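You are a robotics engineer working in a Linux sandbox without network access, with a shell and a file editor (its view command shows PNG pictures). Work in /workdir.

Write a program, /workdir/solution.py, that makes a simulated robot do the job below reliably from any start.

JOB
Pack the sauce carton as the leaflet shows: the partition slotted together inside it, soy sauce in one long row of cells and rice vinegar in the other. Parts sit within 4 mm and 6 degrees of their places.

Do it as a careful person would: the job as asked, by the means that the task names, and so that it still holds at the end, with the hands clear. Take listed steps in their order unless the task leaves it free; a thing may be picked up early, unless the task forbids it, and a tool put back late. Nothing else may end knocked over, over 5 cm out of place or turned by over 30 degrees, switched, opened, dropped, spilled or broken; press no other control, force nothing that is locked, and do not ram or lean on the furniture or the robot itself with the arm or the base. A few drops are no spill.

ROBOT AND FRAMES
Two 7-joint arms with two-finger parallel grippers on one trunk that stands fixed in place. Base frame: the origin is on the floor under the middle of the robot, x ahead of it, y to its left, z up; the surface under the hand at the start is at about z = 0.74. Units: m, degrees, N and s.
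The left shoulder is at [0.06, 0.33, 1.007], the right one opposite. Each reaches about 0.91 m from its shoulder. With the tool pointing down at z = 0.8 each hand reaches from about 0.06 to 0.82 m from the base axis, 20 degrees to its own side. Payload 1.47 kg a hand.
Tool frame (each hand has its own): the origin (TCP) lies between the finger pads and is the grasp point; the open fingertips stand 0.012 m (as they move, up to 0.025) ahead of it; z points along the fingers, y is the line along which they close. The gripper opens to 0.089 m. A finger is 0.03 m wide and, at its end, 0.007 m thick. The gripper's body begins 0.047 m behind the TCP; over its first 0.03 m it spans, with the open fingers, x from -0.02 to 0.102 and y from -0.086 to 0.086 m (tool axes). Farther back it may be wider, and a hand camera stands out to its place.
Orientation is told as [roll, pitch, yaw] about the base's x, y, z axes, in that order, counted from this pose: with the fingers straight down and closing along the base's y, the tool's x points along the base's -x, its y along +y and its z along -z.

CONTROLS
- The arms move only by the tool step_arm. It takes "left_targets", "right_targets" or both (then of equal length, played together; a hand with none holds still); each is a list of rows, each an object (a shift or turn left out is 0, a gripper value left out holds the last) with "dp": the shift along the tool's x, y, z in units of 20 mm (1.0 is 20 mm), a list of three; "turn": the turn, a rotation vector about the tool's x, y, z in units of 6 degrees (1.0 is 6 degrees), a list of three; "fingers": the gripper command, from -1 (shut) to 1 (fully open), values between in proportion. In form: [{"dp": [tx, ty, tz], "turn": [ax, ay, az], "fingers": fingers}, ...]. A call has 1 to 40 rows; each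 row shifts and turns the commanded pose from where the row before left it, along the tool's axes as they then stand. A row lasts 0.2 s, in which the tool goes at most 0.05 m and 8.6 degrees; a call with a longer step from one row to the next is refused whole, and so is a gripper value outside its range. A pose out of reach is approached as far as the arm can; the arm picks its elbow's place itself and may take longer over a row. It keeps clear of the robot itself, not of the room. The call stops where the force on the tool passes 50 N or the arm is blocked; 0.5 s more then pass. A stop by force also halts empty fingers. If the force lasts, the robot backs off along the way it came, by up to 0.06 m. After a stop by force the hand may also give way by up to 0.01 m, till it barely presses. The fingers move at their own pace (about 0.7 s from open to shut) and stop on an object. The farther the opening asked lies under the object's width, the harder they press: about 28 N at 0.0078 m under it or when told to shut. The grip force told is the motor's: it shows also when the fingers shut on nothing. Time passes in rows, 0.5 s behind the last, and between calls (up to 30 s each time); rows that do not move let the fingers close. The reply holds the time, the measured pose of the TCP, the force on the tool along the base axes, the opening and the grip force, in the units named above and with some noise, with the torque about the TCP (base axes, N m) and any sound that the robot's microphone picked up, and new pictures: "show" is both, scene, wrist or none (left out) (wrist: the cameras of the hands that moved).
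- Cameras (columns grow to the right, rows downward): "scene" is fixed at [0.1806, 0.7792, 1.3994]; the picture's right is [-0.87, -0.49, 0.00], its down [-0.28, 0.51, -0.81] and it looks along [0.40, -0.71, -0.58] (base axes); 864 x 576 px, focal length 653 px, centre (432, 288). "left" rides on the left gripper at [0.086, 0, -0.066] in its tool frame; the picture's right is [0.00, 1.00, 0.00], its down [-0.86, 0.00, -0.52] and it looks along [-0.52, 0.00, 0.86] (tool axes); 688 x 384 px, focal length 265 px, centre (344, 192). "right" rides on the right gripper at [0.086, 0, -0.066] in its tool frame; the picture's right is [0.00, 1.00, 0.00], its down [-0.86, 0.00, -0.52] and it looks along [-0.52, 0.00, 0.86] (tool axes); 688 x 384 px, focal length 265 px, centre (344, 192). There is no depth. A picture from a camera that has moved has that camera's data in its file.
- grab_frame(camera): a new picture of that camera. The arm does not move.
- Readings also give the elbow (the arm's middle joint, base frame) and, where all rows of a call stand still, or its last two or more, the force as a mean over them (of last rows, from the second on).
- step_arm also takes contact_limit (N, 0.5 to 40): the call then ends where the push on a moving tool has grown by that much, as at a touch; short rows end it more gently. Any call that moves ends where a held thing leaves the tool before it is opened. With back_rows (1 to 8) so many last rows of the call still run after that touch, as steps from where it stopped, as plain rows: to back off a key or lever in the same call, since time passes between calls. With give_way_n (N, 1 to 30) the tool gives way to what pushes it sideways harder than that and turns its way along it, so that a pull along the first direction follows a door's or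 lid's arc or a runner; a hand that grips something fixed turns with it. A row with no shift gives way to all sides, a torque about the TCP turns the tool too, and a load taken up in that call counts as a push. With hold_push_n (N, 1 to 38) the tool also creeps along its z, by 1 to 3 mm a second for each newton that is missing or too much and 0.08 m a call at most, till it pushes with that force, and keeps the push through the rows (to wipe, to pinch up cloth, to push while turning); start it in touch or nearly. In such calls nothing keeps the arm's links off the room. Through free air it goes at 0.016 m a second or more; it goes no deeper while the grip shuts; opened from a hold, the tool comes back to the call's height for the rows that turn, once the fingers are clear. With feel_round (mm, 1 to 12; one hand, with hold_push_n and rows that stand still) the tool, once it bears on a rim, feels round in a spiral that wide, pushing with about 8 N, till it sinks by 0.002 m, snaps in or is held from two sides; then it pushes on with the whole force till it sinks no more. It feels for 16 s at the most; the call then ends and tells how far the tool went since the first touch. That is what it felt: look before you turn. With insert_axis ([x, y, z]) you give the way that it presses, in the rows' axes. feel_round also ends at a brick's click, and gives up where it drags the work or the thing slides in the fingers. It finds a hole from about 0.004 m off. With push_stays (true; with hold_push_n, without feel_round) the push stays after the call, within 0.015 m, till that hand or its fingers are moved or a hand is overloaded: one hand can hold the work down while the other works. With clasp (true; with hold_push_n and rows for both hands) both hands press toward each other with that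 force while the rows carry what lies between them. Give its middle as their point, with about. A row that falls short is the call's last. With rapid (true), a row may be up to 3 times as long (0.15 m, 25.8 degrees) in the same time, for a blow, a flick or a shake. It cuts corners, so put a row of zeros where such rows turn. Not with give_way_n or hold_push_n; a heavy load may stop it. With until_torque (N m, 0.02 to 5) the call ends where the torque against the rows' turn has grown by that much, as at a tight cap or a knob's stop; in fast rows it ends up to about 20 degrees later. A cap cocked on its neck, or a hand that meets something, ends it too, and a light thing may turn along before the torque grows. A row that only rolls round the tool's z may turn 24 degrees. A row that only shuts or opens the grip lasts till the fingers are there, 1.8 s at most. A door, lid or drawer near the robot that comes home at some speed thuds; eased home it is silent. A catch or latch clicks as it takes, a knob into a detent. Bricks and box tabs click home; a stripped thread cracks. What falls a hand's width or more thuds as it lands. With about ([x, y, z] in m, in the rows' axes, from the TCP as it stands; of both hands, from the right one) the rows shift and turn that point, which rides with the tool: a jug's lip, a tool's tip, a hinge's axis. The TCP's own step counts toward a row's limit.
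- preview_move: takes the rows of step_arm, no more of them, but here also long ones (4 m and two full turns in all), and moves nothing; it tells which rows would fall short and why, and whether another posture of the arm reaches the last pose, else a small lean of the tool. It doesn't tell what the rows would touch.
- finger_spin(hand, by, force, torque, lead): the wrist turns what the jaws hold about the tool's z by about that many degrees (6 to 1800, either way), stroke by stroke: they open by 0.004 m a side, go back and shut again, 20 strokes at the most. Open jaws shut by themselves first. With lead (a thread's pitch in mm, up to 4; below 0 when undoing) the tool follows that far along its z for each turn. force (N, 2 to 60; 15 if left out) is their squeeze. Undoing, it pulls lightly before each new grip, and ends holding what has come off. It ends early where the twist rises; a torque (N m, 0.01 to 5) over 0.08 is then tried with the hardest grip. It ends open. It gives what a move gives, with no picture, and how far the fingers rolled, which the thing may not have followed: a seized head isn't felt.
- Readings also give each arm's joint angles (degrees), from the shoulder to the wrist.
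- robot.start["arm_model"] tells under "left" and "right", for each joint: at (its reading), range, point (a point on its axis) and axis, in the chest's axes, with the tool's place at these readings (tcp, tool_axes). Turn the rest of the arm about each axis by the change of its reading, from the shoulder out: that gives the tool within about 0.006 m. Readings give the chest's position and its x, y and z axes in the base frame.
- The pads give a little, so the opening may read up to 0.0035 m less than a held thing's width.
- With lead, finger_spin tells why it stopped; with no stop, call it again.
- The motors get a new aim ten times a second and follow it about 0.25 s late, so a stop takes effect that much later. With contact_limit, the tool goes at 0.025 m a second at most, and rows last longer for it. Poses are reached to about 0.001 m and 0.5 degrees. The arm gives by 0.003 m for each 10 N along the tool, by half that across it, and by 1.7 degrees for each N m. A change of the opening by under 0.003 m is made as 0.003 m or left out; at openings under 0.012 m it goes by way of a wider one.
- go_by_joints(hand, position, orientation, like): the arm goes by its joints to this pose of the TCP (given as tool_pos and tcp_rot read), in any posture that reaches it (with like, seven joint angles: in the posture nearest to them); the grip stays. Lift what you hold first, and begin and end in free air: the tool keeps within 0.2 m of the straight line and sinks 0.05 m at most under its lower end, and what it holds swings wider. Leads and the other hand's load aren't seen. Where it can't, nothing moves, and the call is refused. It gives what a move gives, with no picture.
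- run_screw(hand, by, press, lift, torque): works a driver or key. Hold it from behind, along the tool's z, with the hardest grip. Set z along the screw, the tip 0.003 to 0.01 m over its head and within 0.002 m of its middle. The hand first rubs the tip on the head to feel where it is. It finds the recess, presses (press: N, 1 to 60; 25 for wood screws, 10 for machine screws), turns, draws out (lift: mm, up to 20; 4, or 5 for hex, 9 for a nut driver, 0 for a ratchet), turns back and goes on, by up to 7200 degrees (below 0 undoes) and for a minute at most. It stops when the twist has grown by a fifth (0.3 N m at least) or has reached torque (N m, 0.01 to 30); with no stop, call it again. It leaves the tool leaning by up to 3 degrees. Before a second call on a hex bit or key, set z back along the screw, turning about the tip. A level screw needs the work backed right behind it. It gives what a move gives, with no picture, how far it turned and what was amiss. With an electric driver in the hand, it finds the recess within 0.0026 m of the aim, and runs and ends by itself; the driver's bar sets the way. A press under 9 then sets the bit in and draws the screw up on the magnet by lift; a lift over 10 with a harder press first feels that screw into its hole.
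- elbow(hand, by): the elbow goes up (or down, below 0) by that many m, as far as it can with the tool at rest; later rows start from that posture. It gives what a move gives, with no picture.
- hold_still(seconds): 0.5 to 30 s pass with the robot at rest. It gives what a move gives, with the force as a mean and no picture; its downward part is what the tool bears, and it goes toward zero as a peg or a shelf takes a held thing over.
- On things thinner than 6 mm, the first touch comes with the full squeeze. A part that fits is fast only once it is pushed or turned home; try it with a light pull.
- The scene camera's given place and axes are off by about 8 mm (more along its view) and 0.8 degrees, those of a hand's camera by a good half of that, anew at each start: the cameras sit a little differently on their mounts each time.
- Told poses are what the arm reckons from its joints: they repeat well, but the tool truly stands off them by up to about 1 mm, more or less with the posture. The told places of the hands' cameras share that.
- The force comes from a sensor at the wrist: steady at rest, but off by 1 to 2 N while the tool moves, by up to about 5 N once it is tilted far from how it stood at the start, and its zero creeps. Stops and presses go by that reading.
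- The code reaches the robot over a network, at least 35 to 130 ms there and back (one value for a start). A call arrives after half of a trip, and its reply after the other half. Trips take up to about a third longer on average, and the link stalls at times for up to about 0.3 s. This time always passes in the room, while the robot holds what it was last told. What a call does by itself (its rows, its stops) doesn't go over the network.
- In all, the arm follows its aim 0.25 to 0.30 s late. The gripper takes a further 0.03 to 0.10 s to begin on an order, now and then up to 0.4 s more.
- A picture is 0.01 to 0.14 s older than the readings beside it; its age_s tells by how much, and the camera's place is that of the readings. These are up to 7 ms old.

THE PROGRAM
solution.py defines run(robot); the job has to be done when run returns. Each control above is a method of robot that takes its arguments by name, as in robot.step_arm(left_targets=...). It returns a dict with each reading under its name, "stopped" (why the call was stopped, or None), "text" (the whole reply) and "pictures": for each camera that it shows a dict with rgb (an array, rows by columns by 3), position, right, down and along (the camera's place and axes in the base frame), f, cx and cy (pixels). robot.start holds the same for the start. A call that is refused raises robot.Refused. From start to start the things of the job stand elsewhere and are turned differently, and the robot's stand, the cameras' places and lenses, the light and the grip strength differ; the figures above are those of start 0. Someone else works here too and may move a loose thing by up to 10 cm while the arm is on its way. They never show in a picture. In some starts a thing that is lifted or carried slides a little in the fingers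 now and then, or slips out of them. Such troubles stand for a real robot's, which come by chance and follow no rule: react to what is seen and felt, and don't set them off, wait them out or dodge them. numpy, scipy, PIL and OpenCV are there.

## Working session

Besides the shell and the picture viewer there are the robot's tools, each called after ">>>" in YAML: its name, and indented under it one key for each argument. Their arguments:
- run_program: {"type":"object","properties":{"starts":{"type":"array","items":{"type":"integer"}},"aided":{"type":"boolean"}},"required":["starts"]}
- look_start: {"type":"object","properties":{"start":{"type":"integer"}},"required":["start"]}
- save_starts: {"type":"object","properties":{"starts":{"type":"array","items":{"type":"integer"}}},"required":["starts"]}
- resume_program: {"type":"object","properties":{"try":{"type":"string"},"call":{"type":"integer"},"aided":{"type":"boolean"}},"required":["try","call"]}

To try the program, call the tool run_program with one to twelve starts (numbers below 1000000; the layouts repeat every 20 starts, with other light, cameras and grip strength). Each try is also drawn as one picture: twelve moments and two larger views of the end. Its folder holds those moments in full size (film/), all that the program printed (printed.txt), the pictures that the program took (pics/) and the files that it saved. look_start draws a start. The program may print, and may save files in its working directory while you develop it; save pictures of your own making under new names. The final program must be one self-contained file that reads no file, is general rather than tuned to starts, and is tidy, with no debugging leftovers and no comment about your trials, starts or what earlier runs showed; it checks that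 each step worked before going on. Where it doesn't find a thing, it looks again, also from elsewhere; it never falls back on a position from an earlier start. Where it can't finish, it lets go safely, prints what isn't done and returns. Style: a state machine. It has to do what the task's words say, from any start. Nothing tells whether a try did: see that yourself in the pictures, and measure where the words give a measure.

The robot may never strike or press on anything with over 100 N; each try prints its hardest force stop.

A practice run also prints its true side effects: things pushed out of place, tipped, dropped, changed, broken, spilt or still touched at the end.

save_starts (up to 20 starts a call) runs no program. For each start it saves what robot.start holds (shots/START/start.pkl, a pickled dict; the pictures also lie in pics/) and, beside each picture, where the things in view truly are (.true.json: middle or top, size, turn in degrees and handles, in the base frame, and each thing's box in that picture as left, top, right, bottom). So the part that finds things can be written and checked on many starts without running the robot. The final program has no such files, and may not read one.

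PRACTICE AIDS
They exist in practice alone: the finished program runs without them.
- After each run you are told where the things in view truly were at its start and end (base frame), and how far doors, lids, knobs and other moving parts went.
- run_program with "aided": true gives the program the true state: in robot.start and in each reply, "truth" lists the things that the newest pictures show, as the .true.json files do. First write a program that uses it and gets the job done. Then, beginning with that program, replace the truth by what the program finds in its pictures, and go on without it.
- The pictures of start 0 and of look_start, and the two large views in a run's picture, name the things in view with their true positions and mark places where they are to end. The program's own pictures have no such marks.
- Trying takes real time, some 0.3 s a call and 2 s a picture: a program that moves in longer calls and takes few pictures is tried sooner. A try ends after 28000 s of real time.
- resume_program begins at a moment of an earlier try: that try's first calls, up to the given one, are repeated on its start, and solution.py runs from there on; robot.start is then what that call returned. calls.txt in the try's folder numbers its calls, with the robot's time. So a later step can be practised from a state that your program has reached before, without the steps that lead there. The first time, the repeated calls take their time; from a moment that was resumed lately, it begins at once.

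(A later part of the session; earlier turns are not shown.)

```bash
cd /workdir && cat dev/src/c_world.py dev/src/d_view.py
```

```text
# ----------------------------------------------------------------------------------
# What is on the table, and what a hand may run into
# ----------------------------------------------------------------------------------
@dataclass(frozen=True)
class Seat:
    """The place of a part in the carton, counted in cells from the carton's middle."""
    kind: str
    along: float = 0.0
    across: float = 0.0

    def frame(self, carton):
        return carton @ upright([*(CELL * (self.along, self.across)), CARD], 90 if self.kind == "short" else 0)


SEATS = ([Seat("long")] + [Seat("short", along) for along in (0, 1, -1)]
         + [Seat(kind, along, across) for kind, across in zip(SAUCES, (0.5, -0.5)) for along in (1.5, 0.5, -0.5, -1.5)])


@dataclass(eq=False)
class Part:
    """A strip or a bottle. Its frame stands in the middle of its foot, z up, and for a
    strip x along its length. It has a seat once it is packed."""
    kind: str
    frame: Frame
    seat: Seat = None

    @property
    def is_strip(self):
        return self.kind in STRIP_LENGTH

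    @property
    def is_lying(self):
        return self.frame.lean > 20

    @property
    def size(self):
        return np.array([STRIP_LENGTH[self.kind], CARD, STRIP_HEIGHT])

    def balls(self):
        """Balls (x, y, z, radius) in its own frame that together stand for its shape."""
        if self.is_strip:
            half = STRIP_LENGTH[self.kind] / 2 - CARD
            return np.array([[x, 0, z, CARD] for x in np.linspace(-half, half, 9)
                             for z in np.linspace(CARD, STRIP_HEIGHT - CARD, 4)])
        foot = [[*(0.018 * heading(a))[:2], 0.006, 0.006] for a in range(0, 360, 45)]
        body = [[0, 0, z, BOTTLE_RADIUS] for z in (0.024, 0.05, 0.075)]
        return np.array(foot + body + [[0, 0, z, 0.016] for z in (0.110, 0.138)])

    def hulls(self):
        """The corners of convex bodies that together stand for its shape."""
        if self.is_strip:
            return [box_corners(self.frame, self.size)]
        rings = [[r * heading(a) + z * UP for a in range(0, 360, 30)] for z, r in BOTTLE_PROFILE]
        return [self.frame.to_world(np.vstack(piece)) for piece in (rings[:4], rings[3:])]

    def distance(self, points):
        if self.is_strip:
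            return box_distance(points, self.frame, self.size)
        local = self.frame.to_local(points)
        side = np.hypot(local[:, 0], local[:, 1]) - np.interp(local[:, 2], *BOTTLE_PROFILE.T)
        end = np.abs(local[:, 2] - BOTTLE_HEIGHT / 2) - BOTTLE_HEIGHT / 2
        return np.hypot(np.maximum(side, 0), np.maximum(end, 0)) + np.minimum(np.maximum(side, end), 0)


def box_distance(points, foot, size):
    """The signed distance from a box whose bottom face is centred on the frame `foot`."""
    over = np.abs(foot.to_local(points) - size[2] / 2 * UP) - size / 2
    return np.linalg.norm(np.maximum(over, 0), axis=1) + np.minimum(over.max(axis=1), 0)


def box_corners(foot, size):
    return foot.to_world(size * np.array(list(itertools.product((-0.5, 0.5), (-0.5, 0.5), (0, 1)))))


def carton_walls(carton):
    length, width, height = CARTON
    return ([(carton @ upright([0, side * (width - CARD) / 2, 0]), np.array([length, CARD, height]))
             for side in (1, -1)]
            + [(carton @ upright([side * (length - CARD) / 2, 0, 0]), np.array([CARD, width, height]))
               for side in (1, -1)])


def leaflet_boxes(leaflet):
    """The slanted board and its base; the leaflet's frame is on its front foot, y to its back."""
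    slope = np.degrees(np.arctan2(LEAFLET[1], LEAFLET[2]))
    return [(leaflet @ Frame(ORIGIN, turned(roll=-slope)), np.array([LEAFLET[0], 0.008, np.hypot(*LEAFLET[1:])])),
            (leaflet @ upright([0, LEAFLET_BASE[1] / 2, 0]), LEAFLET_BASE)]


def fingertip(opening):
    """How far the fingertips stand ahead of the tool point."""
    return 0.025 - 0.013 * (opening / FULL_OPENING) ** 2


def gripper_balls(opening):
    """Balls (x, y, z, radius) in the tool frame that stand for the gripper and its camera."""
    half, tip = opening / 2, fingertip(opening)
    finger = [[x, half + r, tip - back, r] for x in (-0.011, 0, 0.011)
              for back, r in ((0.004, 0.004), (0.014, 0.005), (0.026, 0.006), (0.038, 0.007))]
    links = [[x, half + 0.014, tip - 0.052, 0.011] for x in (-0.008, 0.008)]
    links += [[0, 0.028 + 0.7 * half, tip - 0.076, 0.021], [0, 0.038 + 0.5 * half, -0.075, 0.026],
              [0, 0.018, -0.105, 0.040], [0, 0.018, -0.140, 0.040]]
    side = np.array(finger + links)
    rest = [[0.094, 0, -0.079, 0.028], [0.065, 0, -0.110, 0.020], [-0.060, 0, -0.135, 0.030],
            [0, 0, -0.190, 0.050], [0, 0, -0.250, 0.065]]
    return np.vstack([side, side * [1, -1, 1, 1], rest])


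def moved_balls(frame, balls):
    return np.column_stack([frame.to_world(balls[:, :3]), balls[:, 3]])


def lowest(balls):
    return (balls[:, 2] - balls[:, 3]).min()


@dataclass
class World:
    """Where the things were last seen. `bare` lists points with bare table around them."""
    carton: Frame = None
    holder: Frame = None
    leaflet: Frame = None
    parts: list = field(default_factory=list)
    bare: list = field(default_factory=list)

    def loose(self, *kinds):
        return [part for part in self.parts if part.kind in kinds and not part.seat]

    def packed(self):
        return [part for part in self.parts if part.seat]

    def open_seats(self):
        return [seat for seat in SEATS if all(part.seat != seat for part in self.parts)]

    def move_carton(self, carton):
        """Take in a new place of the carton; what is packed goes with it. While it is
        empty, its y axis (the side of the soy sauce) points away from the robot."""
        if self.packed():
            carton = upright(carton.p, self.carton.yaw + wrap(carton.yaw - self.carton.yaw, 180))
            for part in self.packed():
                part.frame = carton @ self.carton.inverse() @ part.frame
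        elif carton.R[:, 1] @ heading(20) < 0:
            carton = carton @ upright(ORIGIN, 180)
        self.carton = carton

    def boxes(self):
        return ((carton_walls(self.carton) if self.carton else [])
                + ([(self.holder, HOLDER)] if self.holder else [])
                + (leaflet_boxes(self.leaflet) if self.leaflet else []))

    def without(self, *parts):
        return replace(self, parts=[part for part in self.parts if part not in parts])

    def hulls(self):
        return [box_corners(*box) for box in self.boxes()] + [hull for part in self.parts for hull in part.hulls()]

    def clearance(self, balls):
        """The smallest gap between these balls and anything on the table."""
        points = balls[:, :3]
        distances = [points[:, 2] - TABLE]
        distances += [box_distance(points, *box) for box in self.boxes()]
        distances += [part.distance(points) for part in self.parts]
        return float((np.min(distances, axis=0) - balls[:, 3]).min())

    def clearance_along(self, poses, balls):
        steps = [poses[0]] + waypoints(poses, 0.012, 6.0)
        return self.clearance(np.vstack([moved_balls(pose.frame, balls) for pose in steps]))


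# ----------------------------------------------------------------------------------
# Pictures
# ----------------------------------------------------------------------------------
def ramp(values, zero, one):
    return np.clip((values - zero) / (one - zero), 0, 1)


def pick_pixels(image, pixels, outside=0.0):
    """The image's values at these (column, row) places, of any array shape."""
    flat = pixels.reshape(-1, 2)
    values = ndimage.map_coordinates(image, flat[:, ::-1].T, order=1, cval=outside)
    return values.reshape(pixels.shape[:-1])


def cut(hull, levels):
    """Points that span the piece of a convex hull that lies over a plane, given how
    far over it each of its points is."""
    over = levels > 0
    shares = levels[over, None] / (levels[over, None] - levels[~over])
    crossings = hull[over, None] + shares[..., None] * (hull[~over] - hull[over, None])
    return np.vstack([hull[over], crossings.reshape(-1, 3)])


def told_camera(picture):
    axes = np.column_stack([picture["right"], picture["down"], picture["along"]])
    return Frame(np.array(picture["position"], float), Rotation.from_matrix(axes).as_matrix())


class View:
    """A picture of a hand's camera; `mount` is the camera's frame in the tool frame."""

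    def __init__(self, picture, tool, opening, mount, side):
        self.rgb, self.tool, self.opening, self.mount, self.side = picture["rgb"], tool, opening, mount, side
        self.focal, self.centre = picture["f"], np.array([picture["cx"], picture["cy"]]) - 0.5

    @property
    def camera(self):
        return self.tool @ self.mount

    def project(self, points):
        local = self.camera.to_local(points)
        return self.centre + self.focal * local[..., :2] / np.maximum(local[..., 2:], 0.01)

    @cached_property
    def cues(self):
        """Per pixel: brightness in three senses, and how well it fits each known colour."""
        rgb = self.rgb.astype(np.float32) / 255
        hue, saturation, value = cv2.split(cv2.cvtColor(cv2.GaussianBlur(rgb, (0, 0), 0.8), cv2.COLOR_RGB2HSV))
        hue = wrap(hue - 90) + 90
        lit = ramp(value, 0.08, 0.14)
        table = ramp(hue, 75, 100) * ramp(hue, 210, 190) * ramp(saturation, 0.08, 0.14) * lit
        return {
            "grey": rgb.mean(axis=2),
            "tan": rgb[..., 0],
            "warm": rgb[..., 0] - 0.8 * rgb[..., 2],
            "table": table,
            "card": ramp(hue, 12, 20) * ramp(hue, 52, 44) * ramp(saturation, 0.15, 0.24)
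                    * ramp(saturation, 0.72, 0.60) * lit,
            "soy": ramp(np.abs(hue), 22, 14) * ramp(saturation, 0.28, 0.40) * lit,
            "vinegar": ramp(np.abs(hue - 51), 17, 11) * ramp(saturation + 0.02 * np.minimum(hue - 48, 4), 0.40, 0.50) * lit,
            "paper": ramp(saturation, 0.22, 0.14) * ramp(value, 0.25, 0.35),
        }

    @cached_property
    def log_colour(self):
        return np.log(cv2.GaussianBlur(self.rgb.astype(np.float32), (0, 0), 1.0) + 12)

    def free_sight(self, hulls=(), height=TABLE):
        """1 where a point at this height is hidden neither by the gripper nor by one of
        the hulls (the corners of convex things), else 0."""
        mask = np.ones(self.rgb.shape[:2], np.float32)
        for *centre, radius in moved_balls(self.tool, gripper_balls(self.opening)):
            depth = self.camera.to_local(centre)[2]
            if depth > 1.5 * radius:
                pixel = self.project(np.array(centre)).astype(int)
                cv2.circle(mask, tuple(pixel), int(1.3 * self.focal * radius / depth), 0, -1)
        for hull in hulls:
            hull = cut(hull, hull[:, 2] - height - 0.003)
            hull = cut(hull, self.camera.to_local(hull)[:, 2] - 0.02)
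            if len(hull):
                cv2.fillConvexPoly(mask, cv2.convexHull(self.project(hull).astype(np.int32)), 0)
        return cv2.erode(mask, np.ones((7, 7)), borderType=cv2.BORDER_CONSTANT, borderValue=0)


# ----------------------------------------------------------------------------------
# Fitting the outline of a known shape to pictures
# ----------------------------------------------------------------------------------
@dataclass(frozen=True, eq=False)
class Outline:
    """Short pieces of line on a thing, in its own frame, anticlockwise from above.

    With a width, each is the middle of a band that is brighter in `cue` than what lies
    beside it (or, if `rough`, more patterned); without, an edge that is brighter inside.
    """
    points: np.ndarray
    steps: np.ndarray
    cue: str
    width: float = 0.0
    rough: bool = False


def outline_through(corners, spacing, closed=True, **looks):
    corners = np.array(corners, float)
    points, steps = [], []
    for a, b in list(zip(corners, np.roll(corners, -1, axis=0)))[:None if closed else -1]:
        count = max(1, round(np.linalg.norm(b - a) / spacing))
        points += [a + (k + 0.5) / count * (b - a) for k in range(count)]
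        steps += [(b - a) / count] * count
    return Outline(np.array(points), np.array(steps), **looks)


def rectangle(length, width, z):
    return [(x * length / 2, y * width / 2, z) for x, y in ((1, 1), (-1, 1), (-1, -1), (1, -1))]


RIM = outline_through(rectangle(*CARTON[:2] - CARD, CARTON[2]), 0.009, cue="tan", width=CARD)
HOLDER_TOP = outline_through(rectangle(*HOLDER), 0.012, cue="warm")
CAP_TOP = outline_through([CAP_RADIUS * heading(a) + BOTTLE_HEIGHT * UP for a in range(0, 360, 15)], 1, cue="warm")
LEAFLET_EDGE = outline_through([(x * LEAFLET[0] / 2, up * LEAFLET[1], up * LEAFLET[2])
                                for x, up in ((1, 1), (-1, 1), (-1, 0), (1, 0))], 0.02, cue="grey")
STRIP_TOP = {kind: outline_through([(x * length / 2, 0, STRIP_HEIGHT) for x in (-1, 1)], 0.011, closed=False,
                                   cue="tan", width=0.9 * CARD, rough=True)
             for kind, length in STRIP_LENGTH.items()}


class Scan:
    """How well one picture shows the outline at each sideways offset from where a
    frame puts it: one row of `response` for each visible piece."""

    STEP = 0.5

    def __init__(self, view, outline, frame, sight, reach):
        points, steps = frame.to_world(outline.points), outline.steps @ frame.R.T
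        pixels = view.project(points)
        along = view.project(points + steps / 2) - view.project(points - steps / 2)
        seen = (pick_pixels(sight, pixels) > 0.5) & (view.camera.to_local(points)[:, 2] > 0.03)
        self.view, self.points, self.pixels = view, outline.points[seen], pixels[seen]
        self.normals = unit(along[seen]) @ np.array([[0.0, 1.0], [-1.0, 0.0]])
        outer = points[seen] + outline.width / 2 * unit(np.cross(steps[seen], UP))
        half = np.abs(self.across(view.project(outer) - self.pixels))[:, None]
        self.offsets = np.arange(-reach, reach + 0.1, self.STEP)
        spread = np.linspace(-0.45, 0.45, 13 if outline.rough else 5)[:, None] * along[seen, None]

        def profile(offsets):
            places = self.pixels[:, None, None] + spread[:, None] + offsets[..., None, None] * self.normals[:, None, None]
            values = pick_pixels(view.cues[outline.cue], places)
            return np.abs(np.diff(values, axis=2)).mean(axis=2) if outline.rough else values.mean(axis=2)

        def fall(offsets):
            return np.maximum(profile(offsets - 0.8) - profile(offsets + 0.8), 0)

        def rise(offsets):
            return np.maximum(profile(offsets + 0.8) - profile(offsets - 0.8), 0)

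        if outline.rough:
            inside = sum(profile(self.offsets + k * half) for k in (-0.6, 0, 0.6)) / 3
            beside = np.maximum(*(profile(self.offsets + k * (1.5 * half + 1)) for k in (-1, 1)))
            strength = np.maximum(inside - beside, 0)
        elif outline.width:
            strength = np.sqrt(rise(self.offsets - half) * fall(self.offsets + half))
        else:
            strength = fall(self.offsets + half)
        self.response = strength / (0.06 * np.median(view.cues["grey"][::8, ::8]))

    def across(self, shifts):
        return (shifts * self.normals).sum(axis=-1)

    def offsets_at(self, frame):
        return self.across(self.view.project(frame.to_world(self.points)) - self.pixels)

    def peaks(self):
        """The best offset of each piece, and a weight that is 0 where nothing shows."""
        rows = np.arange(len(self.response))
        best = np.clip(self.response.argmax(axis=1), 1, len(self.offsets) - 2)
        left, top, right = (self.response[rows, best + k] for k in (-1, 0, 1))
        shift = (right - left) / np.maximum(2 * (2 * top - left - right), 1e-9)
        weights = ramp(top, 0.4, 1.2) * (top >= np.maximum(left, right))
        return self.offsets[best] + self.STEP * np.clip(shift, -1, 1), weights


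def nudged(frame, change):
    """An upright frame moved by (x, y) in mm along its own axes, and turned by degrees."""
    return frame @ upright([change[0] / 1000, change[1] / 1000, 0], change[2])


@dataclass
class Fit:
    frame: Frame
    seen: int           # pieces of the outline in sight
    support: float      # the share of them that the pictures bear out
    doubt: np.ndarray   # how loosely that fixes x, y (mm) and yaw (degrees)


def fit_outline(views, outline, frame, hulls=(), window=(6, 6, 3)):
    """Place an upright thing near `frame`, within the window (mm, mm, degrees)."""
    height = frame.to_world(outline.points)[:, 2].min()
    sights = [view.free_sight(hulls, height) for view in views]
    window = np.array(window, float)

    def scans(reach):
        found = [Scan(view, outline, frame, sight, reach) for view, sight in zip(views, sights)]
        return [scan for scan in found if len(scan.points)]

    def slopes(scan):
        return np.column_stack([scan.offsets_at(nudged(frame, step)) for step in np.eye(3)])

    near = scans(0.0)
    if not near:
        return Fit(frame, 0, 0.0, np.full(3, np.inf))
    gains = np.vstack([slopes(scan) for scan in near])
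    counts = np.clip(np.ceil(window * np.abs(gains).max(axis=0) / 1.5), 0, 9 if window.all() else 25).astype(int)
    tried = np.array(list(itertools.product(*(np.arange(-n, n + 1) * w / max(n, 1) for n, w in zip(counts, window)))))
    reach = min(np.ceil(np.abs(gains @ tried.T).max()) + 1, 45)
    response = np.tanh(np.vstack([scan.response for scan in scans(reach)]) / 1.5)
    response = ndimage.maximum_filter1d(response, 3, axis=1)
    columns = np.clip(np.rint((gains @ tried.T + reach) / Scan.STEP), 0, response.shape[1] - 1).astype(int)
    scores = np.take_along_axis(response, columns, axis=1).mean(axis=0)
    frame = nudged(frame, tried[np.argmax(scores - 0.02 * np.linalg.norm(tried / np.maximum(window, 1e-3), axis=1))])

    for reach in (3.5, 2.0):
        near = scans(reach)
        if not near:
            return Fit(frame, 0, 0.0, np.full(3, np.inf))
        gains = np.vstack([slopes(scan) for scan in near])
        offsets, weights = np.hstack([scan.peaks() for scan in near])
        change, trust = np.zeros(3), weights
        for scale in (2.0, 1.0, 0.6, 0.4):
            trust = weights / (1 + ((offsets - gains @ change) / scale) ** 2)
            information = gains.T @ (trust[:, None] * gains) + np.diag(1 / np.maximum(window, 1e-3) ** 2)
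            change = np.linalg.solve(information, gains.T @ (trust * offsets))
        frame = nudged(frame, change)
    support = np.mean(weights * (np.abs(offsets - gains @ change) < 1.0))
    return Fit(frame, len(offsets), support, np.sqrt(np.diag(np.linalg.inv(information))))


def calibrate(views, things, hulls):
    """The true mount of a camera, from its views of things (pairs of an outline and a
    rough frame) in several poses; None if these don't show enough."""
    told = views[0].mount

    def unpack(values):
        mount = told @ Frame(values[:3] / 1000, Rotation.from_rotvec(values[3:6], degrees=True).as_matrix())
        for view in views:
            view.mount = mount
        return [nudged(frame, change) for (_, frame), change in zip(things, values[6:].reshape(-1, 3))]

    def mark(index, view, frame, reach):
        outline = things[index][0]
        scan = Scan(view, outline, frame, view.free_sight(hulls, TABLE + outline.points[0, 2]), reach)
        return index, scan, *scan.peaks()

    def misfit(values):
        frames = unpack(values)
        rows = [weights * (scan.offsets_at(frames[index]) - offsets) for index, scan, offsets, weights in marks]
        return np.concatenate(rows + [0.3 * values[:6] / [5, 5, 5, 0.5, 0.5, 0.5]])

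    fits = [(index, view, fit_outline([view], outline, frame, hulls, (16, 16, 3)))
            for (index, (outline, frame)), view in itertools.product(enumerate(things), views)]
    marks = [mark(index, view, fit.frame, 4) for index, view, fit in fits if fit.seen >= 25 and fit.support > 0.4]
    if sum(index == 0 for index, *_ in marks) < 3:
        return None
    values = np.zeros(6 + 3 * len(things))
    for reach in (3, 2):
        values = least_squares(misfit, values, loss="soft_l1", f_scale=0.3).x
        frames = unpack(values)
        marks = [mark(index, scan.view, frames[index], reach) for index, scan, *_ in marks]
    unpack(least_squares(misfit, values, loss="cauchy", f_scale=0.3).x)
    return views[0].mount
```

```bash
cd /workdir && cat dev/src/d_vsearch.py dev/src/e_grip.py dev/src/e_plan.py
```

```text
# ----------------------------------------------------------------------------------
# Searching the table
# ----------------------------------------------------------------------------------
MAP_STEP = 0.004
MAP = np.stack(np.meshgrid(np.arange(0.1, 1.12, MAP_STEP), np.arange(-0.84, 0.76, MAP_STEP), indexing="ij"), axis=-1)


def patch(x0, x1, y0, y1):
    """Points that fill a rectangle."""
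    return np.array(list(itertools.product(*(np.linspace(a, b, int((b - a) / 0.004) + 1) for a, b in ((x0, x1), (y0, y1))))))


def border(length, width, out):
    return outline_through(rectangle(length + 2 * out, width + 2 * out, 0), 0.004, cue="").points[:, :2]


def ring(radius):
    return np.array([radius * heading(a)[:2] for a in range(0, 360, 20)])


def box_pattern(size):
    inside = patch(-size[0] / 2 + CARD, size[0] / 2 - CARD, -size[1] / 2 + CARD, size[1] / 2 - CARD)
    return [("card", size[2], 1.0, inside), ("table", size[2], -2.0, inside), ("table", size[2], 1.0, border(*size[:2], 0.008))]


def leaflet_pattern():
    half, layers = LEAFLET[0] / 2, []
    for share in (0.04, 0.3, 0.6):
        y, z = share * LEAFLET[1:]
        beside = np.vstack([patch(side * half + side * 0.02 - 0.01, side * half + side * 0.02 + 0.01, y, y) for side in (1, -1)])
        layers += [("paper", z, 1.0, patch(-half, half, y, y)), ("table", z, -1.0, patch(-half, half, y, y)),
                   ("table", z, 0.5, beside)]
    return layers + [("table", 0.0, 1.0, patch(-half, half, -0.02, -0.01))]


def bottle_pattern(kind):
    return [(kind, BOTTLE_HEIGHT, 1.0, np.vstack([ring(0.004), ring(0.009)])), (kind, BOTTLE_HEIGHT, -1.0, ring(0.022)),
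            (kind, 0.132, 0.3, ring(0.005)), (kind, 0.114, 0.3, ring(0.005)),
            ("table", 0.0, 0.5, ring(0.040)), ("table", 0.03, -0.7, ring(0.012))]


def lying_pattern(kind):
    cap, body = patch(0.112, 0.148, -0.007, 0.007), patch(0.006, 0.095, -0.016, 0.016)
    around = np.vstack([border(0.150, 2 * BOTTLE_RADIUS, 0.012) + [0.075, 0], patch(0.120, 0.148, 0.022, 0.022),
                        patch(0.120, 0.148, -0.022, -0.022)])
    return [(kind, 0.030, 1.0, cap), (kind, 0.030, -1.5, around), (kind, 0.040, 0.4, patch(0.012, 0.060, -0.012, 0.012)),
            ("table", BOTTLE_RADIUS, -1.5, body), ("table", BOTTLE_RADIUS, 1.0, around)]


def plan_view(views, cue, height, hulls):
    """A map of the cue at this height over the table. The table counts as seen through
    a place if any picture sees it there; other cues are averaged."""
    points = np.dstack([MAP, np.full(MAP.shape[:2], TABLE + height)])
    values, weights = [], []
    for view in views:
        pixels = view.project(points).astype(np.float32)
        steep = unit(view.camera.p - points)[..., 2]
        weights.append(cv2.remap(view.free_sight(hulls, TABLE + height), pixels, None, cv2.INTER_LINEAR) * ramp(steep, 0.3, 0.8))
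        values.append(cv2.remap(view.cues[cue], pixels, None, cv2.INTER_LINEAR))
    if cue == "table":
        return np.max(np.multiply(values, np.greater(weights, 0.1)), axis=0).astype(np.float32)
    return (np.multiply(values, weights).sum(axis=0) / (np.sum(weights, axis=0) + 0.15)).astype(np.float32)


def search(views, pattern, yaws, count, apart, hulls=()):
    """The frames, with their scores and best first, at which a pattern fits the views.
    Each layer of a pattern is a cue, a height, a weight and the points to try it at."""
    maps = {layer[:2]: None for layer in pattern}
    maps = {key: plan_view(views, *key, hulls) for key in maps}
    scores = np.zeros((len(yaws), *MAP.shape[:2]), np.float32)
    for (index, yaw), (cue, height, weight, points) in itertools.product(enumerate(yaws), pattern):
        cells = np.rint(points @ turned(yaw)[:2, :2].T / MAP_STEP).astype(int)
        reach = np.abs(cells).max()
        kernel = np.zeros((2 * reach + 1, 2 * reach + 1), np.float32)
        np.add.at(kernel, tuple((cells + reach).T), weight / len(cells))
        scores[index] += cv2.filter2D(maps[cue, height], -1, kernel, borderType=cv2.BORDER_CONSTANT)
    best, found = scores.max(axis=0), []
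    for _ in range(count):
        cell = np.unravel_index(best.argmax(), best.shape)
        found.append((upright(at_height(MAP[cell], TABLE), yaws[scores[:, cell[0], cell[1]].argmax()]), best[cell]))
        best[np.linalg.norm(MAP - MAP[cell], axis=-1) < apart] = -9
    return found


def clearest_fit(views, outline, frame, hulls, window):
    """The fit to the one picture that bears out the most of the outline."""
    return max((fit_outline([view], outline, frame, hulls, window) for view in views),
               key=lambda fit: fit.seen * fit.support ** 2)


def find_box(views, size, outline, contents=(), other=None):
    """The holder or the carton, or None. The hulls of its contents are in its own frame;
    `other` is the frame of a box that is not to be taken for it."""
    for frame, score in search(views, box_pattern(size), range(0, 180, 4), 5, 0.08):
        if other and gap(frame.p, other.p) < 0.14:
            continue
        for flipped in (frame, frame @ upright(ORIGIN, 180)):
            fit = clearest_fit(views, outline, flipped, [flipped.to_world(hull) for hull in contents], (14, 14, 5))
            if score + fit.support > 2.1 and fit.seen >= 20:
                return fit.frame
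    return None


def find_leaflet(views):
    frame, score = search(views, leaflet_pattern(), range(-180, 0, 4), 1, 0.1)[0]
    if score < 2.5:
        return None
    fit = fit_outline(views, LEAFLET_EDGE, frame, window=(12, 12, 4))
    return fit.frame if fit.support > 0.3 else frame


def colour_at(views, cue, points, hulls):
    """How much of this colour the points show, in the pictures that have them in sight."""
    shares = [pick_pixels(view.cues[cue], view.project(points)).mean() for view in views
              if pick_pixels(view.free_sight(hulls, points[:, 2].min()), view.project(points)).mean() > 0.6]
    return float(np.median(shares)) if shares else None


def sight(views, part, hulls, window, support=0.45):
    """The frame of a standing part, if the pictures show it within `window` mm of where
    it is thought to be; else None. A strip's shift along itself is left as it is."""
    if part.is_strip:
        fit = fit_outline(views, STRIP_TOP[part.kind], part.frame, hulls, (0, window, window))
        return fit.frame if fit.support > 0.6 and fit.seen >= 4 else None
    fit = fit_outline(views, CAP_TOP, part.frame, hulls, (window, window, 0))
    top = fit.frame.to_world([[*point, BOTTLE_HEIGHT] for point in ring(0.006)])
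    return fit.frame if fit.support > support and fit.seen >= 8 and (colour_at(views, part.kind, top, hulls) or 0) > 0.5 else None


def sight_slot(views, holder, kind, slot):
    """The strip in this slot of the holder, or None."""
    part = Part(kind, holder @ upright(slot))
    return part if any(sight([view], part, (), 3) for view in views) else None


def find_standing(views, kind, hulls):
    """The bottles of a kind that stand; the weaker a find, the clearer its cap must show."""
    frames = [sight(views, Part(kind, frame), hulls, 10, max(0.45, 2.0 - score))
              for frame, score in search(views, bottle_pattern(kind), [0], 12, 0.04) if score > 1.0]
    return [Part(kind, frame) for frame in frames if frame]


def find_lying(views, kind, hulls, count):
    return [Part(kind, Frame(frame.p + BOTTLE_RADIUS * UP, turned(frame.yaw, 90)))
            for frame, score in search(views, lying_pattern(kind), range(0, 360, 6), count, 0.05, hulls) if score > 1.6]


def find_bare_table(views):
    """Points of the table that are bare, and not near its edge."""
    bare = cv2.erode(plan_view(views, "table", 0.0, ()), np.ones((23, 23))) > 0.3
    return [at_height(point, TABLE) for point in MAP[::8, ::8][bare[::8, ::8]]]


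# ----------------------------------------------------------------------------------
# Following a part in the hand
# ----------------------------------------------------------------------------------
def surface_lines(part, toward):
    """Lines of points on a part, in its own frame, that a camera on the side `toward`
    sees: along a strip's top edge, or up a bottle and over its cap."""
    if part.is_strip:
        half = STRIP_LENGTH[part.kind] / 2
        return np.array([[[x, y, STRIP_HEIGHT] for x in np.arange(-half, half, 0.0007)] for y in (-0.001, 0, 0.001)])
    side = [(np.interp(z, *BOTTLE_PROFILE.T), z) for z in np.arange(0.002, BOTTLE_HEIGHT, 0.001)]
    top = [(r, BOTTLE_HEIGHT) for r in np.arange(CAP_RADIUS, -CAP_RADIUS - 0.002, -0.001)]
    return np.array([[r * heading(bearing(toward) + turn * np.sign(r)) + z * UP for r, z in side + top]
                     for turn in (-30, -15, 0, 15, 30)])


class Grip:
    """A part in a hand; `held` is its frame in the tool frame. A slide in the fingers
    shows against the picture that was taken when they shut."""

    def __init__(self, part, held, view):
        self.part, self.held, self.first = part, held, held
        self.slide = self.tilt = 0.0
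        self.failures = 0
        lines = surface_lines(part, held.R[0])
        self.lines = held.to_world(lines)
        pixels = view.project(view.tool.to_world(self.lines))
        inside = ((pixels > 4) & (pixels < np.array(view.rgb.shape[1::-1]) - 5)).all(axis=-1)
        way = unit(view.mount.p - self.lines)
        rays = self.lines[..., None, :] + np.arange(0.004, 0.13, 0.006)[:, None] * way[..., None, :]
        hidden = Part(part.kind, held).distance(rays.reshape(-1, 3)).reshape(rays.shape[:-1]).min(axis=-1) < 0.0005
        self.seen = inside & ~hidden
        self.looks = self.sample(view, self.lines[None])[0]

    def sample(self, view, placed):
        """The changes of colour along the lines, as a unit vector for each placing of them."""
        pixels = view.project(view.tool.to_world(placed)).astype(np.float32)
        values = cv2.remap(view.log_colour, pixels.reshape(len(pixels), -1, 2), None, cv2.INTER_LINEAR)
        values = values.reshape(*pixels.shape[:-1], 3)
        steps = np.tanh((values[:, :, 2:] - values[:, :, :-2]) / 0.3) * (self.seen[:, 2:] & self.seen[:, :-2])[..., None]
        return unit(steps.reshape(len(steps), -1))

    def move(self, shift, drop, tilt):
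        """A slide in the fingers: sideways and down in mm, and a tilt between the pads."""
        down = -self.first.R[:, 2]
        return Frame((shift * np.cross([0, 1, 0], down) + drop * down) / 1000, turned(pitch=tilt))

    def best_slide(self, view, ranges):
        """The slide within the ranges that explains the picture best, and how well."""
        tried = np.array(list(itertools.product(*ranges)))
        scores = np.concatenate([self.sample(view, np.array([self.move(*slide).to_world(self.lines) for slide in batch]))
                                 @ self.looks for batch in np.array_split(tried, len(tried) // 100 + 1)])
        best = np.argmax(scores - np.abs(tried) @ [0.01, 0.002, 0.01])
        return tried[best], scores[best]

    def follow(self, view):
        """Update `held` from a new picture. False if the part can't be made out in it."""
        if self.part.is_strip:
            searches = [(np.arange(-3, 3.1, 0.5), np.arange(-3, 14.1, 0.5), np.arange(-3, 3.1, 0.5)),
                        (np.arange(-4, 4.1, 1.0), np.arange(-6, 30.1, 1.0), np.arange(-15, 15.1, 0.75))]
        else:
            searches = [([0.0], np.arange(-2, 34.1, 1.0), np.arange(-8, 8.1, 0.5))]
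        for ranges in searches:
            rough, _ = self.best_slide(view, ranges)
            slide, score = self.best_slide(view, [value + np.linspace(-0.5, 0.5, 7) * (len(tried) > 1)
                                                  for value, tried in zip(rough, ranges)])
            self.score = score
            if score > 0.45:
                self.held, self.slide, self.tilt = self.move(*slide) @ self.first, slide[1] / 1000, slide[2]
                return True
        return False


# ----------------------------------------------------------------------------------
# Planning
# ----------------------------------------------------------------------------------
PARTITION_TOP = TABLE + CARD + STRIP_HEIGHT
WINDS = (180, 150, 210, 120, 240, 90, 270, 60, 300)
LOOK_RISE = 0.07        # the hand looks at a part from this high over its grasp
LIFT = 0.05
SLIDE_ROOM = 0.02       # kept free under a carried part, where the arm's reach allows


def highest(arm, pose, z):
    """The pose raised to z, or as near to that as the arm reaches."""
    while z > pose.p[2] and arm.slack(pose.at_height(z)) < 0:
        z -= 0.005
    return pose.at_height(max(z, pose.p[2]))


def same_pose(a, b):
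    return np.linalg.norm(a.p - b.p) < 1e-5 and abs(a.yaw - b.yaw) + abs(a.pitch - b.pitch) < 1e-3


def route(world, arm, start, goal, balls, room=0.0):
    """A path from start to goal (up, across, down) that is in reach and keeps the balls,
    given in the tool frame, clear of everything; None if there is none. It goes round
    things rather than over them."""
    wanted = min(0.014, *(world.clearance(moved_balls(pose.frame, balls)) - 0.001 for pose in (start, goal)))
    middle = start.toward(goal, 0.5)
    inward = unit(at_height(arm.shoulder - middle.p, 0))
    across = np.cross(UP, unit(at_height(goal.p - start.p, 0)))

    def path_at(z, detour):
        via = [] if detour is None else [middle.shifted(detour).at_height(z)]
        path = [start, highest(arm, start, z), *via, highest(arm, goal, z)]
        path = [start] + [b for a, b in zip(path, path[1:]) if not same_pose(a, b) and not same_pose(b, goal)] + [goal]
        in_reach = all(arm.slack(pose) >= min(0.0, arm.slack(start)) for pose in waypoints(path, 0.04, 15.0))
        return path[1:] if in_reach and world.clearance_along(path, balls) >= wanted else None

    detours = [None] + [size * side * across for size in (0.04, 0.08, 0.12, 0.16) for side in (1, -1)] + [0.15 * inward]
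    for rise, detour in itertools.product((0, 0.02, 0.045, 0.075, 0.11, 0.15, 0.2), detours):
        z = max(start.p[2], goal.p[2]) + rise
        path = path_at(z, detour)
        if path:
            return (room and path_at(z + room, detour)) or path
    return None


def viewpoint(world, arm, target, wind, pitch, distance):
    """A pose from which the hand's camera sees the target, or None."""
    hand = Pose(ORIGIN, arm.yaw_for(target, wind), pitch)
    camera = hand.frame @ arm.mount
    pose = hand.shifted(target - camera.to_world(distance * unit(np.array([0, -0.15, 1]))))
    for back in (0, 0.04, 0.08, 0.12, 0.16):
        nearer = pose.shifted(back * unit(at_height(arm.shoulder - pose.p, 0)))
        if arm.slack(nearer) > 0.005 and world.clearance(moved_balls(nearer.frame, gripper_balls(FULL_OPENING))) > 0.03:
            return nearer
    return None


def holds(part):
    """The ways to hold a part, best first: its frame in the tool frame. A lying bottle
    is taken by its body, aslant, so that a quarter turn of the wrist stands it up."""
    if part.is_lying:
        return [Pose(np.array([0.007 * np.sign(pitch), 0, 0.062]), 0, pitch).frame.inverse()
                for pitch in (-50, 60, 75, -60, 50)]
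    height = STRIP_HEIGHT - 0.008 if part.is_strip else BOTTLE_HEIGHT - 0.010
    return [Pose(height * UP, 0, pitch).frame.inverse() for pitch in (0, 15, 25, 33, 40)]


def hand_poses(arm, part, held, frame):
    """The poses of a hand that holds the part so, when the part stands at the frame."""
    if part.is_strip or frame.lean > 20:
        turns = (0, 180)
    else:
        turns = [arm.yaw_for(frame.p, wind) - pose_of(frame @ held.inverse(), 0).yaw for wind in WINDS]
    tools = [frame @ upright(ORIGIN, turn) @ held.inverse() for turn in turns]
    poses = [arm.unwound(pose_of(tool, 0)) for tool in tools if tool.R[2, 2] < 0]
    return sorted(poses, key=lambda pose: round(abs(arm.wind(pose) - 180), -1))


def jaw_width(part, held):
    """The opening with which the fingers come to a part and leave it."""
    if part.is_strip:
        return 0.030
    return 0.074 if held.inverse().p[2] < 0.1 else 0.046


def is_free(world, arm, pose, rise, opening, margin):
    """Whether the hand can come down to this pose from `rise` above it."""
    above = pose.shifted(rise * UP)
    return (min(arm.slack(pose), arm.slack(above)) >= 0.004
            and world.clearance_along([above, pose], gripper_balls(opening)) >= margin)


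def hover_rise(part, seat):
    """How far over its place a part is held before it goes down."""
    if not seat:
        return LIFT
    return 0.016 + (CARTON[2] - CARD if part.kind == "long" else STRIP_HEIGHT)


def placings(world, arm, part, held, target, seat):
    """The hand's poses that put the part at the target, of those it can come down to."""
    falls = 0.038 if part.kind == "short" and seat else 0.0
    opening = 0.016 if falls else jaw_width(part, held)
    return [pose for pose in hand_poses(arm, part, held, target)
            if is_free(world, arm, pose.shifted(falls * UP), hover_rise(part, seat) - falls, opening, 0.002)]


def laden_balls(part, held):
    return np.vstack([gripper_balls(jaw_width(part, held) - 0.02), moved_balls(held, part.balls())])


@dataclass
class Carry:
    """A way to take a part to its seat, or, without a seat, to a spot outside the carton."""
    arm: Arm
    part: Part
    held: Frame
    pick: Pose
    target: Frame
    seat: Seat = None


def plan_carry(world, arms, part, target, seat=None):
    """The best grasp with which one of the arms can take the part to the target frame."""
    world = world.without(part)
    for margin, arm, held in itertools.product((0.008, 0.002), arms, holds(part)):
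        picks = [pose for pose in hand_poses(arm, part, held, part.frame)
                 if is_free(world, arm, pose, LOOK_RISE, jaw_width(part, held), 0.002 if part.is_lying else margin)]
        places = placings(world, arm, part, held, target, seat) if picks else []
        for pick, place in itertools.product(picks[:2], places[:2]):
            hover = place.shifted(hover_rise(part, seat) * UP)
            if route(world, arm, pick.shifted(LIFT * UP), hover, laden_balls(part, held)):
                return Carry(arm, part, held, pick, target, seat)
    return None


def free_spots(world, near):
    """Frames at which a bottle could be stood on the table, nearest to a point first."""
    spots = [spot for spot in world.bare if world.clearance(np.array([[*at_height(spot, TABLE + 0.07), 0.0]])) > 0.069
             and world.clearance(np.array([[*at_height(spot, TABLE + 0.14), 0.0]])) > 0.08
             and box_distance(spot[None], world.carton, CARTON)[0] > 0.06]
    return [upright(spot) for spot in sorted(spots, key=lambda spot: gap(spot, near))]


def plan_packing(world, arms):
    """The next carry that the leaflet's order allows. A bottle that lies, or that no
    single grasp takes to a seat, goes to a free spot first."""
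    kind = world.open_seats()[0].kind
    seats = [seat for seat in world.open_seats() if seat.kind == kind]
    parts = sorted(world.loose(kind), key=lambda part: gap(part.frame.p, world.carton.p))
    if kind in SAUCES:
        arms = arms[::-1]
        seats.sort(key=lambda seat: -gap(seat.frame(world.carton).p, arms[0].shoulder))

    def to_a_seat(world, part):
        plans = (plan_carry(world, arms, part, seat.frame(world.carton), seat) for seat in seats)
        return next(filter(None, plans), None)

    def to_a_spot(part):
        rest = world.without(part)
        between = (part.frame.p + world.carton.p) / 2 if not part.is_lying else part.frame.p
        for spot in free_spots(rest, between)[:60:2]:
            plan = plan_carry(world, arms, part, spot)
            if plan and to_a_seat(rest, Part(kind, spot)):
                return plan
        return None

    plans = itertools.chain((to_a_spot(part) for part in parts if part.is_lying),
                            (to_a_seat(world, part) for part in parts if not part.is_lying),
                            (to_a_spot(part) for part in parts if not part.is_strip and not part.is_lying))
    return next(filter(None, plans), None)


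def seats_in_reach(world, arms, carton, spare):
    """Whether every part could be held over its seat, with the carton at this frame."""
    def in_reach(seat):
        part = Part(seat.kind, seat.frame(carton))
        return any(arm.slack(pose.shifted(hover_rise(part, seat) * UP)) >= spare
                   for arm in ([min(arms, key=lambda arm: gap(arm.shoulder, world.holder.p))] if part.is_strip else arms)
                   for held in holds(part)[:4] for pose in hand_poses(arm, part, held, part.frame))
    return all(in_reach(seat) for seat in world.open_seats())


def plan_pull(world, arms):
    """The shortest slide of the carton that brings all seats within reach, as an arm,
    its pose behind the leading wall and its shift; None if there is none."""
    others = replace(world, carton=None)
    rim = np.array([[x, y, z, 0.0] for x, y in border(*CARTON[:2], 0)[::3] for z in (0.02, 0.06)])
    for distance, turn in itertools.product(np.arange(0.02, 0.15, 0.01), (0, 90, 180, 270)):
        way = heading(world.carton.yaw + turn)
        swept = [Frame(world.carton.p + share * distance * way, world.carton.R) for share in (0.25, 0.5, 0.75, 1)]
        if not seats_in_reach(world, arms, swept[-1], 0.015) or min(others.clearance(moved_balls(frame, rim)) for frame in swept) < 0.006:
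            continue
        point = at_height(world.carton.p + (CARTON[turn // 90 % 2] / 2 - 0.022) * way, TABLE + CARTON[2] + 0.005)
        for arm, side in itertools.product(arms, (90, -90)):
            pose, shift = arm.unwound(Pose(point, bearing(way) + side)), (distance + 0.008) * way
            if is_free(world, arm, pose, LIFT, 0.0, 0.002) and is_free(others, arm, pose.shifted(shift), LIFT, 0.0, 0.005):
                return arm, pose, shift
    return None
```

```bash
cd /workdir && sed -n 1,290p dev/src/f_packer.py
```

```text
# ----------------------------------------------------------------------------------
# The state machine
# ----------------------------------------------------------------------------------
class State(Enum):
    SET_OUT = auto()        # both arms to their rest poses
    SURVEY = auto()         # look over the table; find the carton, the holder and the leaflet
    EXAMINE = auto()        # look closer, calibrate the cameras, take stock of the parts
    CHOOSE = auto()         # plan the next step of the leaflet
    PULL_CARTON = auto()    # slide the empty carton into reach
    PICK = auto()
    CARRY = auto()
    INSERT = auto()
    RELEASE = auto()
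    CHECK = auto()          # see that the part is in its place
    RECOVER = auto()        # get clear after a setback
    INSPECT = auto()        # look over the full carton
    FINISH = auto()         # let go of anything held, and clear the hands
    DONE = auto()


# Rounds of table points to look at, each with the wrist's wind. A later round is made
# only while something is missing.
SURVEY_ROUNDS = [
    (180, {"right": [(0.45, -0.50), (0.79, -0.38), (0.62, -0.10), (0.44, -0.20)],
           "left": [(0.45, 0.43), (0.70, 0.40), (0.77, 0.08), (0.46, 0.06)]}),
    (215, {"right": [(0.42, -0.28), (0.68, -0.60), (0.76, -0.12)], "left": [(0.44, 0.24), (0.74, 0.42), (0.64, -0.06)]}),
    (140, {"right": [(0.44, -0.58), (0.66, -0.30), (0.60, 0.06)], "left": [(0.46, 0.54), (0.68, 0.24), (0.46, 0.04)]}),
]
CARTON_VIEWS = [(75, 12, 0.27), (180, 20, 0.25), (285, 12, 0.27)]     # wind, pitch, distance
SPARE_VIEWS = [(120, 25, 0.29), (240, 25, 0.29), (180, 35, 0.31)]
HOLDER_VIEWS = [(180, 20, 0.27), (95, 15, 0.25)]
RETRY_SHIFTS = (0, 0.0015, -0.0015)     # along a strip, for each try to put it down
PLACE_TOLERANCE = 0.0035
TURN_TOLERANCE = 4.5
MAX_SETBACKS = 25


class Packer:
    def __init__(self, robot):
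        self.robot = robot
        self.arms = [Arm(robot, "left"), Arm(robot, "right")]
        self.arm = self.arms[0]     # the one at work; the other one rests
        self.world = World()
        self.views = []
        self.rounds = 0             # of looking, since anything was last moved
        self.setbacks = 0
        self.job = None
        self.grip = None
        self.blocked = 0            # times that the held part has failed to go in
        self.faults = []

    def run(self):
        state = State.SET_OUT
        while state is not State.DONE:
            try:
                state = getattr(self, state.name.lower())()
            except (Setback, self.robot.Refused) as setback:
                print(f"{state.name}: {setback}")
                self.setbacks += 1
                state = State.RECOVER if self.setbacks <= MAX_SETBACKS + 3 else State.FINISH

    # ---- Moving and looking --------------------------------------------------------
    def travel(self, arm, goal, opening=None):
        laden = self.grip and arm is self.job.arm
        balls = laden_balls(self.grip.part, self.grip.held) if laden else gripper_balls(max(arm.opening, opening or 0))
        path = route(self.world, arm, arm.aim, goal, balls, SLIDE_ROOM if laden else 0.0)
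        if not path:
            raise Setback(f"the {arm.side} arm has no free way")
        # Down among the bottles the hand goes by feel, in case something is not where it is thought to be.
        depth = TABLE + BOTTLE_HEIGHT + 0.005 - lowest(moved_balls(goal.frame, balls))
        above = highest(arm, goal, min([arm.aim, *path][-2].p[2], goal.p[2] + depth))
        arm.go(*path[:-1], above, opening=opening)
        if not same_pose(above, goal) and arm.go(goal, touch=8):
            raise Setback(f"the {arm.side} hand met something on its way down")
        arm.raise_elbow()

    def rest(self, arm):
        self.travel(arm, arm.rest_pose(arm.aim.pitch if self.grip and arm is self.job.arm else 0.0))

    def use(self, arm):
        if arm is not self.arm:
            self.rest(self.arm)
        self.arm = arm

    def look_at(self, arm, target, ways):
        """Pictures of the target, in those of the ways (wind, pitch, distance) that the arm can take."""
        views = []
        for pose in filter(None, (viewpoint(self.world, arm, target, *way) for way in ways)):
            self.use(arm)
            self.travel(arm, pose, FULL_OPENING)
            views.append(arm.look())
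        return views

    def free_arms(self):
        """The arms that hold nothing, the one at work first."""
        arms = [arm for arm in self.arms if not (self.grip and arm is self.job.arm)]
        return sorted(arms, key=lambda arm: arm is not self.arm)

    def hulls(self, *without):
        """What may hide things, the part in the hand included."""
        held = Part(self.grip.part.kind, self.job.arm.tool @ self.grip.held).hulls() if self.grip else []
        return self.world.without(*without).hulls() + held

    def refit_carton(self, views, window):
        """Place the carton anew, in those directions that the pictures fix well; False
        if it is not within `window` mm of where it was."""
        before = self.world.carton
        fit = fit_outline(views, RIM, before, self.hulls(), (window, window, window / 2))
        if fit.seen >= 12 and fit.support > 0.6:
            change = before.inverse() @ fit.frame
            self.world.move_carton(nudged(before, np.array([*change.p[:2] * 1000, change.yaw]) * (fit.doubt < 0.5)))
        return fit.seen < 12 or fit.support > 0.6

    def refit_holder(self, views, window):
        """Place the holder anew, and the strips in it along with it."""
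        world = self.world
        fit = fit_outline(views, HOLDER_TOP, world.holder, self.hulls(), (window, window, window / 2))
        if fit.seen >= 12 and fit.support > 0.4:
            for part in world.loose(*STRIP_LENGTH):
                part.frame = fit.frame @ world.holder.inverse() @ part.frame
            world.holder = fit.frame

    def check_bystanders(self, view):
        """A setback if the picture shows bare table where a loose bottle should stand."""
        for part in self.world.loose(*SAUCES):
            core = part.frame.to_world([[0, 0, z] for z in np.arange(0.02, 0.14, 0.01)])
            if (colour_at([view], "table", core, self.hulls(part)) or 0) > 0.6:
                raise Setback(f"a {NAMES[part.kind]} has moved")

    def needs(self, *kinds):
        """How many parts of these kinds are neither packed, nor held, nor found."""
        held = self.grip is not None and self.grip.part.kind in kinds
        return sum(seat.kind in kinds for seat in self.world.open_seats()) - len(self.world.loose(*kinds)) - held

    def strips_to_go(self):
        return any(seat.kind in STRIP_LENGTH for seat in self.world.open_seats())

    def look_again(self, missing):
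        if self.rounds < len(SURVEY_ROUNDS):
            return State.SURVEY
        self.faults.append(missing)
        return State.FINISH

    # ---- Finding the things --------------------------------------------------------
    def set_out(self):
        for arm in self.arms:
            arm.straighten()
        return State.SURVEY

    def survey(self):
        world = self.world
        if self.rounds == 0:
            self.views = []
        wind, points = SURVEY_ROUNDS[self.rounds]
        for arm in self.free_arms():
            for point in points[arm.side]:
                self.views += self.look_at(arm, at_height(point, TABLE), [(wind, 31, 0.47)])
        self.rounds += 1
        holder = find_box(self.views, HOLDER, HOLDER_TOP)
        if not holder and self.strips_to_go():
            return self.look_again("the strip holder was not found")
        world.holder = holder or world.holder
        contents = [world.carton.to_local(hull) for part in world.packed() for hull in part.hulls()]
        carton = find_box(self.views, CARTON, RIM, contents, world.holder)
        if not carton:
            return self.look_again("the carton was not found")
        world.move_carton(carton)
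        world.leaflet = find_leaflet(self.views) or world.leaflet
        return State.EXAMINE

    def examine(self):
        world, close = self.world, []
        for arm in self.free_arms():
            nearest_to_holder = arm is min(self.arms, key=lambda arm: gap(arm.shoulder, world.holder.p))
            views = []
            if not arm.calibrated or not close:
                views += self.look_at(arm, world.carton.p + CARTON[2] * UP, CARTON_VIEWS)
            if self.strips_to_go() and nearest_to_holder:
                views += self.look_at(arm, world.holder.p + STRIP_HEIGHT * UP, HOLDER_VIEWS)
            if not arm.calibrated:
                views += self.calibrate(arm, views)
            close += views
        if not self.refit_carton(close, 16):
            return self.look_again("the carton was not found")
        if self.grip:
            return State.CARRY
        self.take_stock(self.views + close, close)
        return State.CHOOSE

    def calibrate(self, arm, close):
        """Calibrate a hand's camera; returns the pictures that it took in addition."""
        world, more = self.world, []
        for ways in ([], SPARE_VIEWS):
            more += self.look_at(arm, world.carton.p + CARTON[2] * UP, ways)
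            views = [view for view in self.views if view.side == arm.side] + close + more
            mount = calibrate(views, [(RIM, world.carton), (HOLDER_TOP, world.holder)], self.hulls())
            if mount:
                arm.mount, arm.calibrated = mount, True
                return more
        raise Setback(f"the {arm.side} camera does not see enough of the carton")

    def take_stock(self, views, close):
        world = self.world
        world.parts = world.packed()
        world.leaflet = find_leaflet(views) or world.leaflet
        world.bare = find_bare_table(views)
        for seat in world.open_seats():
            if seat.kind == world.open_seats()[0].kind:
                frame = sight(close, Part(seat.kind, seat.frame(world.carton)), self.hulls(), 3)
                world.parts += [Part(seat.kind, frame, seat)] if frame else []
        if self.strips_to_go():
            self.refit_holder(close, 16)
            fillings = [[sight_slot(close, holder, *slot) for slot in HOLDER_SLOTS]
                        for holder in (world.holder, world.holder @ upright(ORIGIN, 180))]
            world.parts += max(([part for part in filling if part] for filling in fillings), key=len)
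        hulls = self.hulls()
        for kind in SAUCES:
            found = [part for part in find_standing(views, kind, hulls)
                     if all(gap(part.frame.p, other.frame.p) > 0.02 for other in world.packed() if not other.is_strip)]
            world.parts += found[:self.needs(kind)]
        for kind in SAUCES:
            world.parts += find_lying(views, kind, self.hulls(), self.needs(kind)) if self.needs(kind) else []

    # ---- Choosing ------------------------------------------------------------------
    def choose(self):
        world = self.world
        if not world.open_seats():
            return State.INSPECT
        if self.needs(*NAMES) and self.rounds < len(SURVEY_ROUNDS) and self.rounds:
            return State.SURVEY
        if not world.packed() and not seats_in_reach(world, self.arms, world.carton, 0.006):
            return State.PULL_CARTON
        self.job = plan_packing(world, self.arms)
        if not self.job:
            kind = world.open_seats()[0].kind
            return self.look_again(f"the next {NAMES[kind]} " + ("is out of reach" if world.loose(kind) else "was not found"))
        return State.PICK

    def pull_carton(self):
        """Hook the shut fingers behind a wall and draw the carton along."""
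        plan = plan_pull(self.world, self.arms)
        if not plan:
            return self.look_again("the carton is out of reach")
        arm, pose, shift = plan
        self.use(arm)
        self.rounds = 0
        self.travel(arm, pose.shifted(LOOK_RISE * UP), 0.0)
        before = self.world.carton
        if not self.refit_carton([arm.look()], 8) or gap(before.p, self.world.carton.p) > 0.005:
            raise Setback("the carton has moved")
        if arm.go(pose, pose.shifted(shift), touch=8):
            raise Setback("the carton does not slide")
        back = pose.shifted(shift - 0.008 * unit(shift))
        arm.go(back, back.shifted(LOOK_RISE * UP), speed=0.08)
        return State.SURVEY

    # ---- Handling one part ---------------------------------------------------------
    def pick(self):
        job, world = self.job, self.world
        arm, part = job.arm, job.part
        self.use(arm)
        self.rounds = 0
        self.travel(arm, job.pick.shifted(LOOK_RISE * UP), jaw_width(part, job.held))
        view = arm.look()
        self.locate(part, view)
        self.check_bystanders(view)
        pick = min(hand_poses(arm, part, job.held, part.frame), key=lambda pose: abs(pose.yaw - job.pick.yaw))
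        if not is_free(world.without(part), arm, pick, 0.04, arm.opening, 0.0):
            raise Setback(f"the {NAMES[part.kind]} can't be taken as planned")
        arm.settle(pick.shifted(0.04 * UP))
        if arm.go(arm.corrected(pick), touch=6):
            raise Setback(f"the hand met something on its way down to the {NAMES[part.kind]}")
        arm.set_fingers(0.0)
        view = arm.look()
        if not self.is_holding(part):
            raise Setback(f"the fingers missed the {NAMES[part.kind]}")
        part.frame = pick.frame @ job.held
        off = arm.tool.p - pick.p
        hand = replace(pick, p=arm.tool.p - (off @ pick.frame.R[:, 1]) * pick.frame.R[:, 1], pitch=arm.pose.pitch)
        self.grip, self.blocked = Grip(part, hand.frame.inverse() @ part.frame, view), 0
        world.parts.remove(part)
        arm.go(arm.aim.shifted(LIFT * UP), speed=0.05)
        return State.CARRY

    def locate(self, part, view):
        """Place the part anew from the picture taken just over it."""
        if part.is_lying:
            time_to_roll = [view, self.arm.look()]
            found = [find_lying([view], part.kind, self.hulls(part), 1) for view in time_to_roll]
            middles = [parts[0].frame.to_world(0.07 * UP) for parts in found if parts] + [part.frame.to_world(0.07 * UP)]
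```

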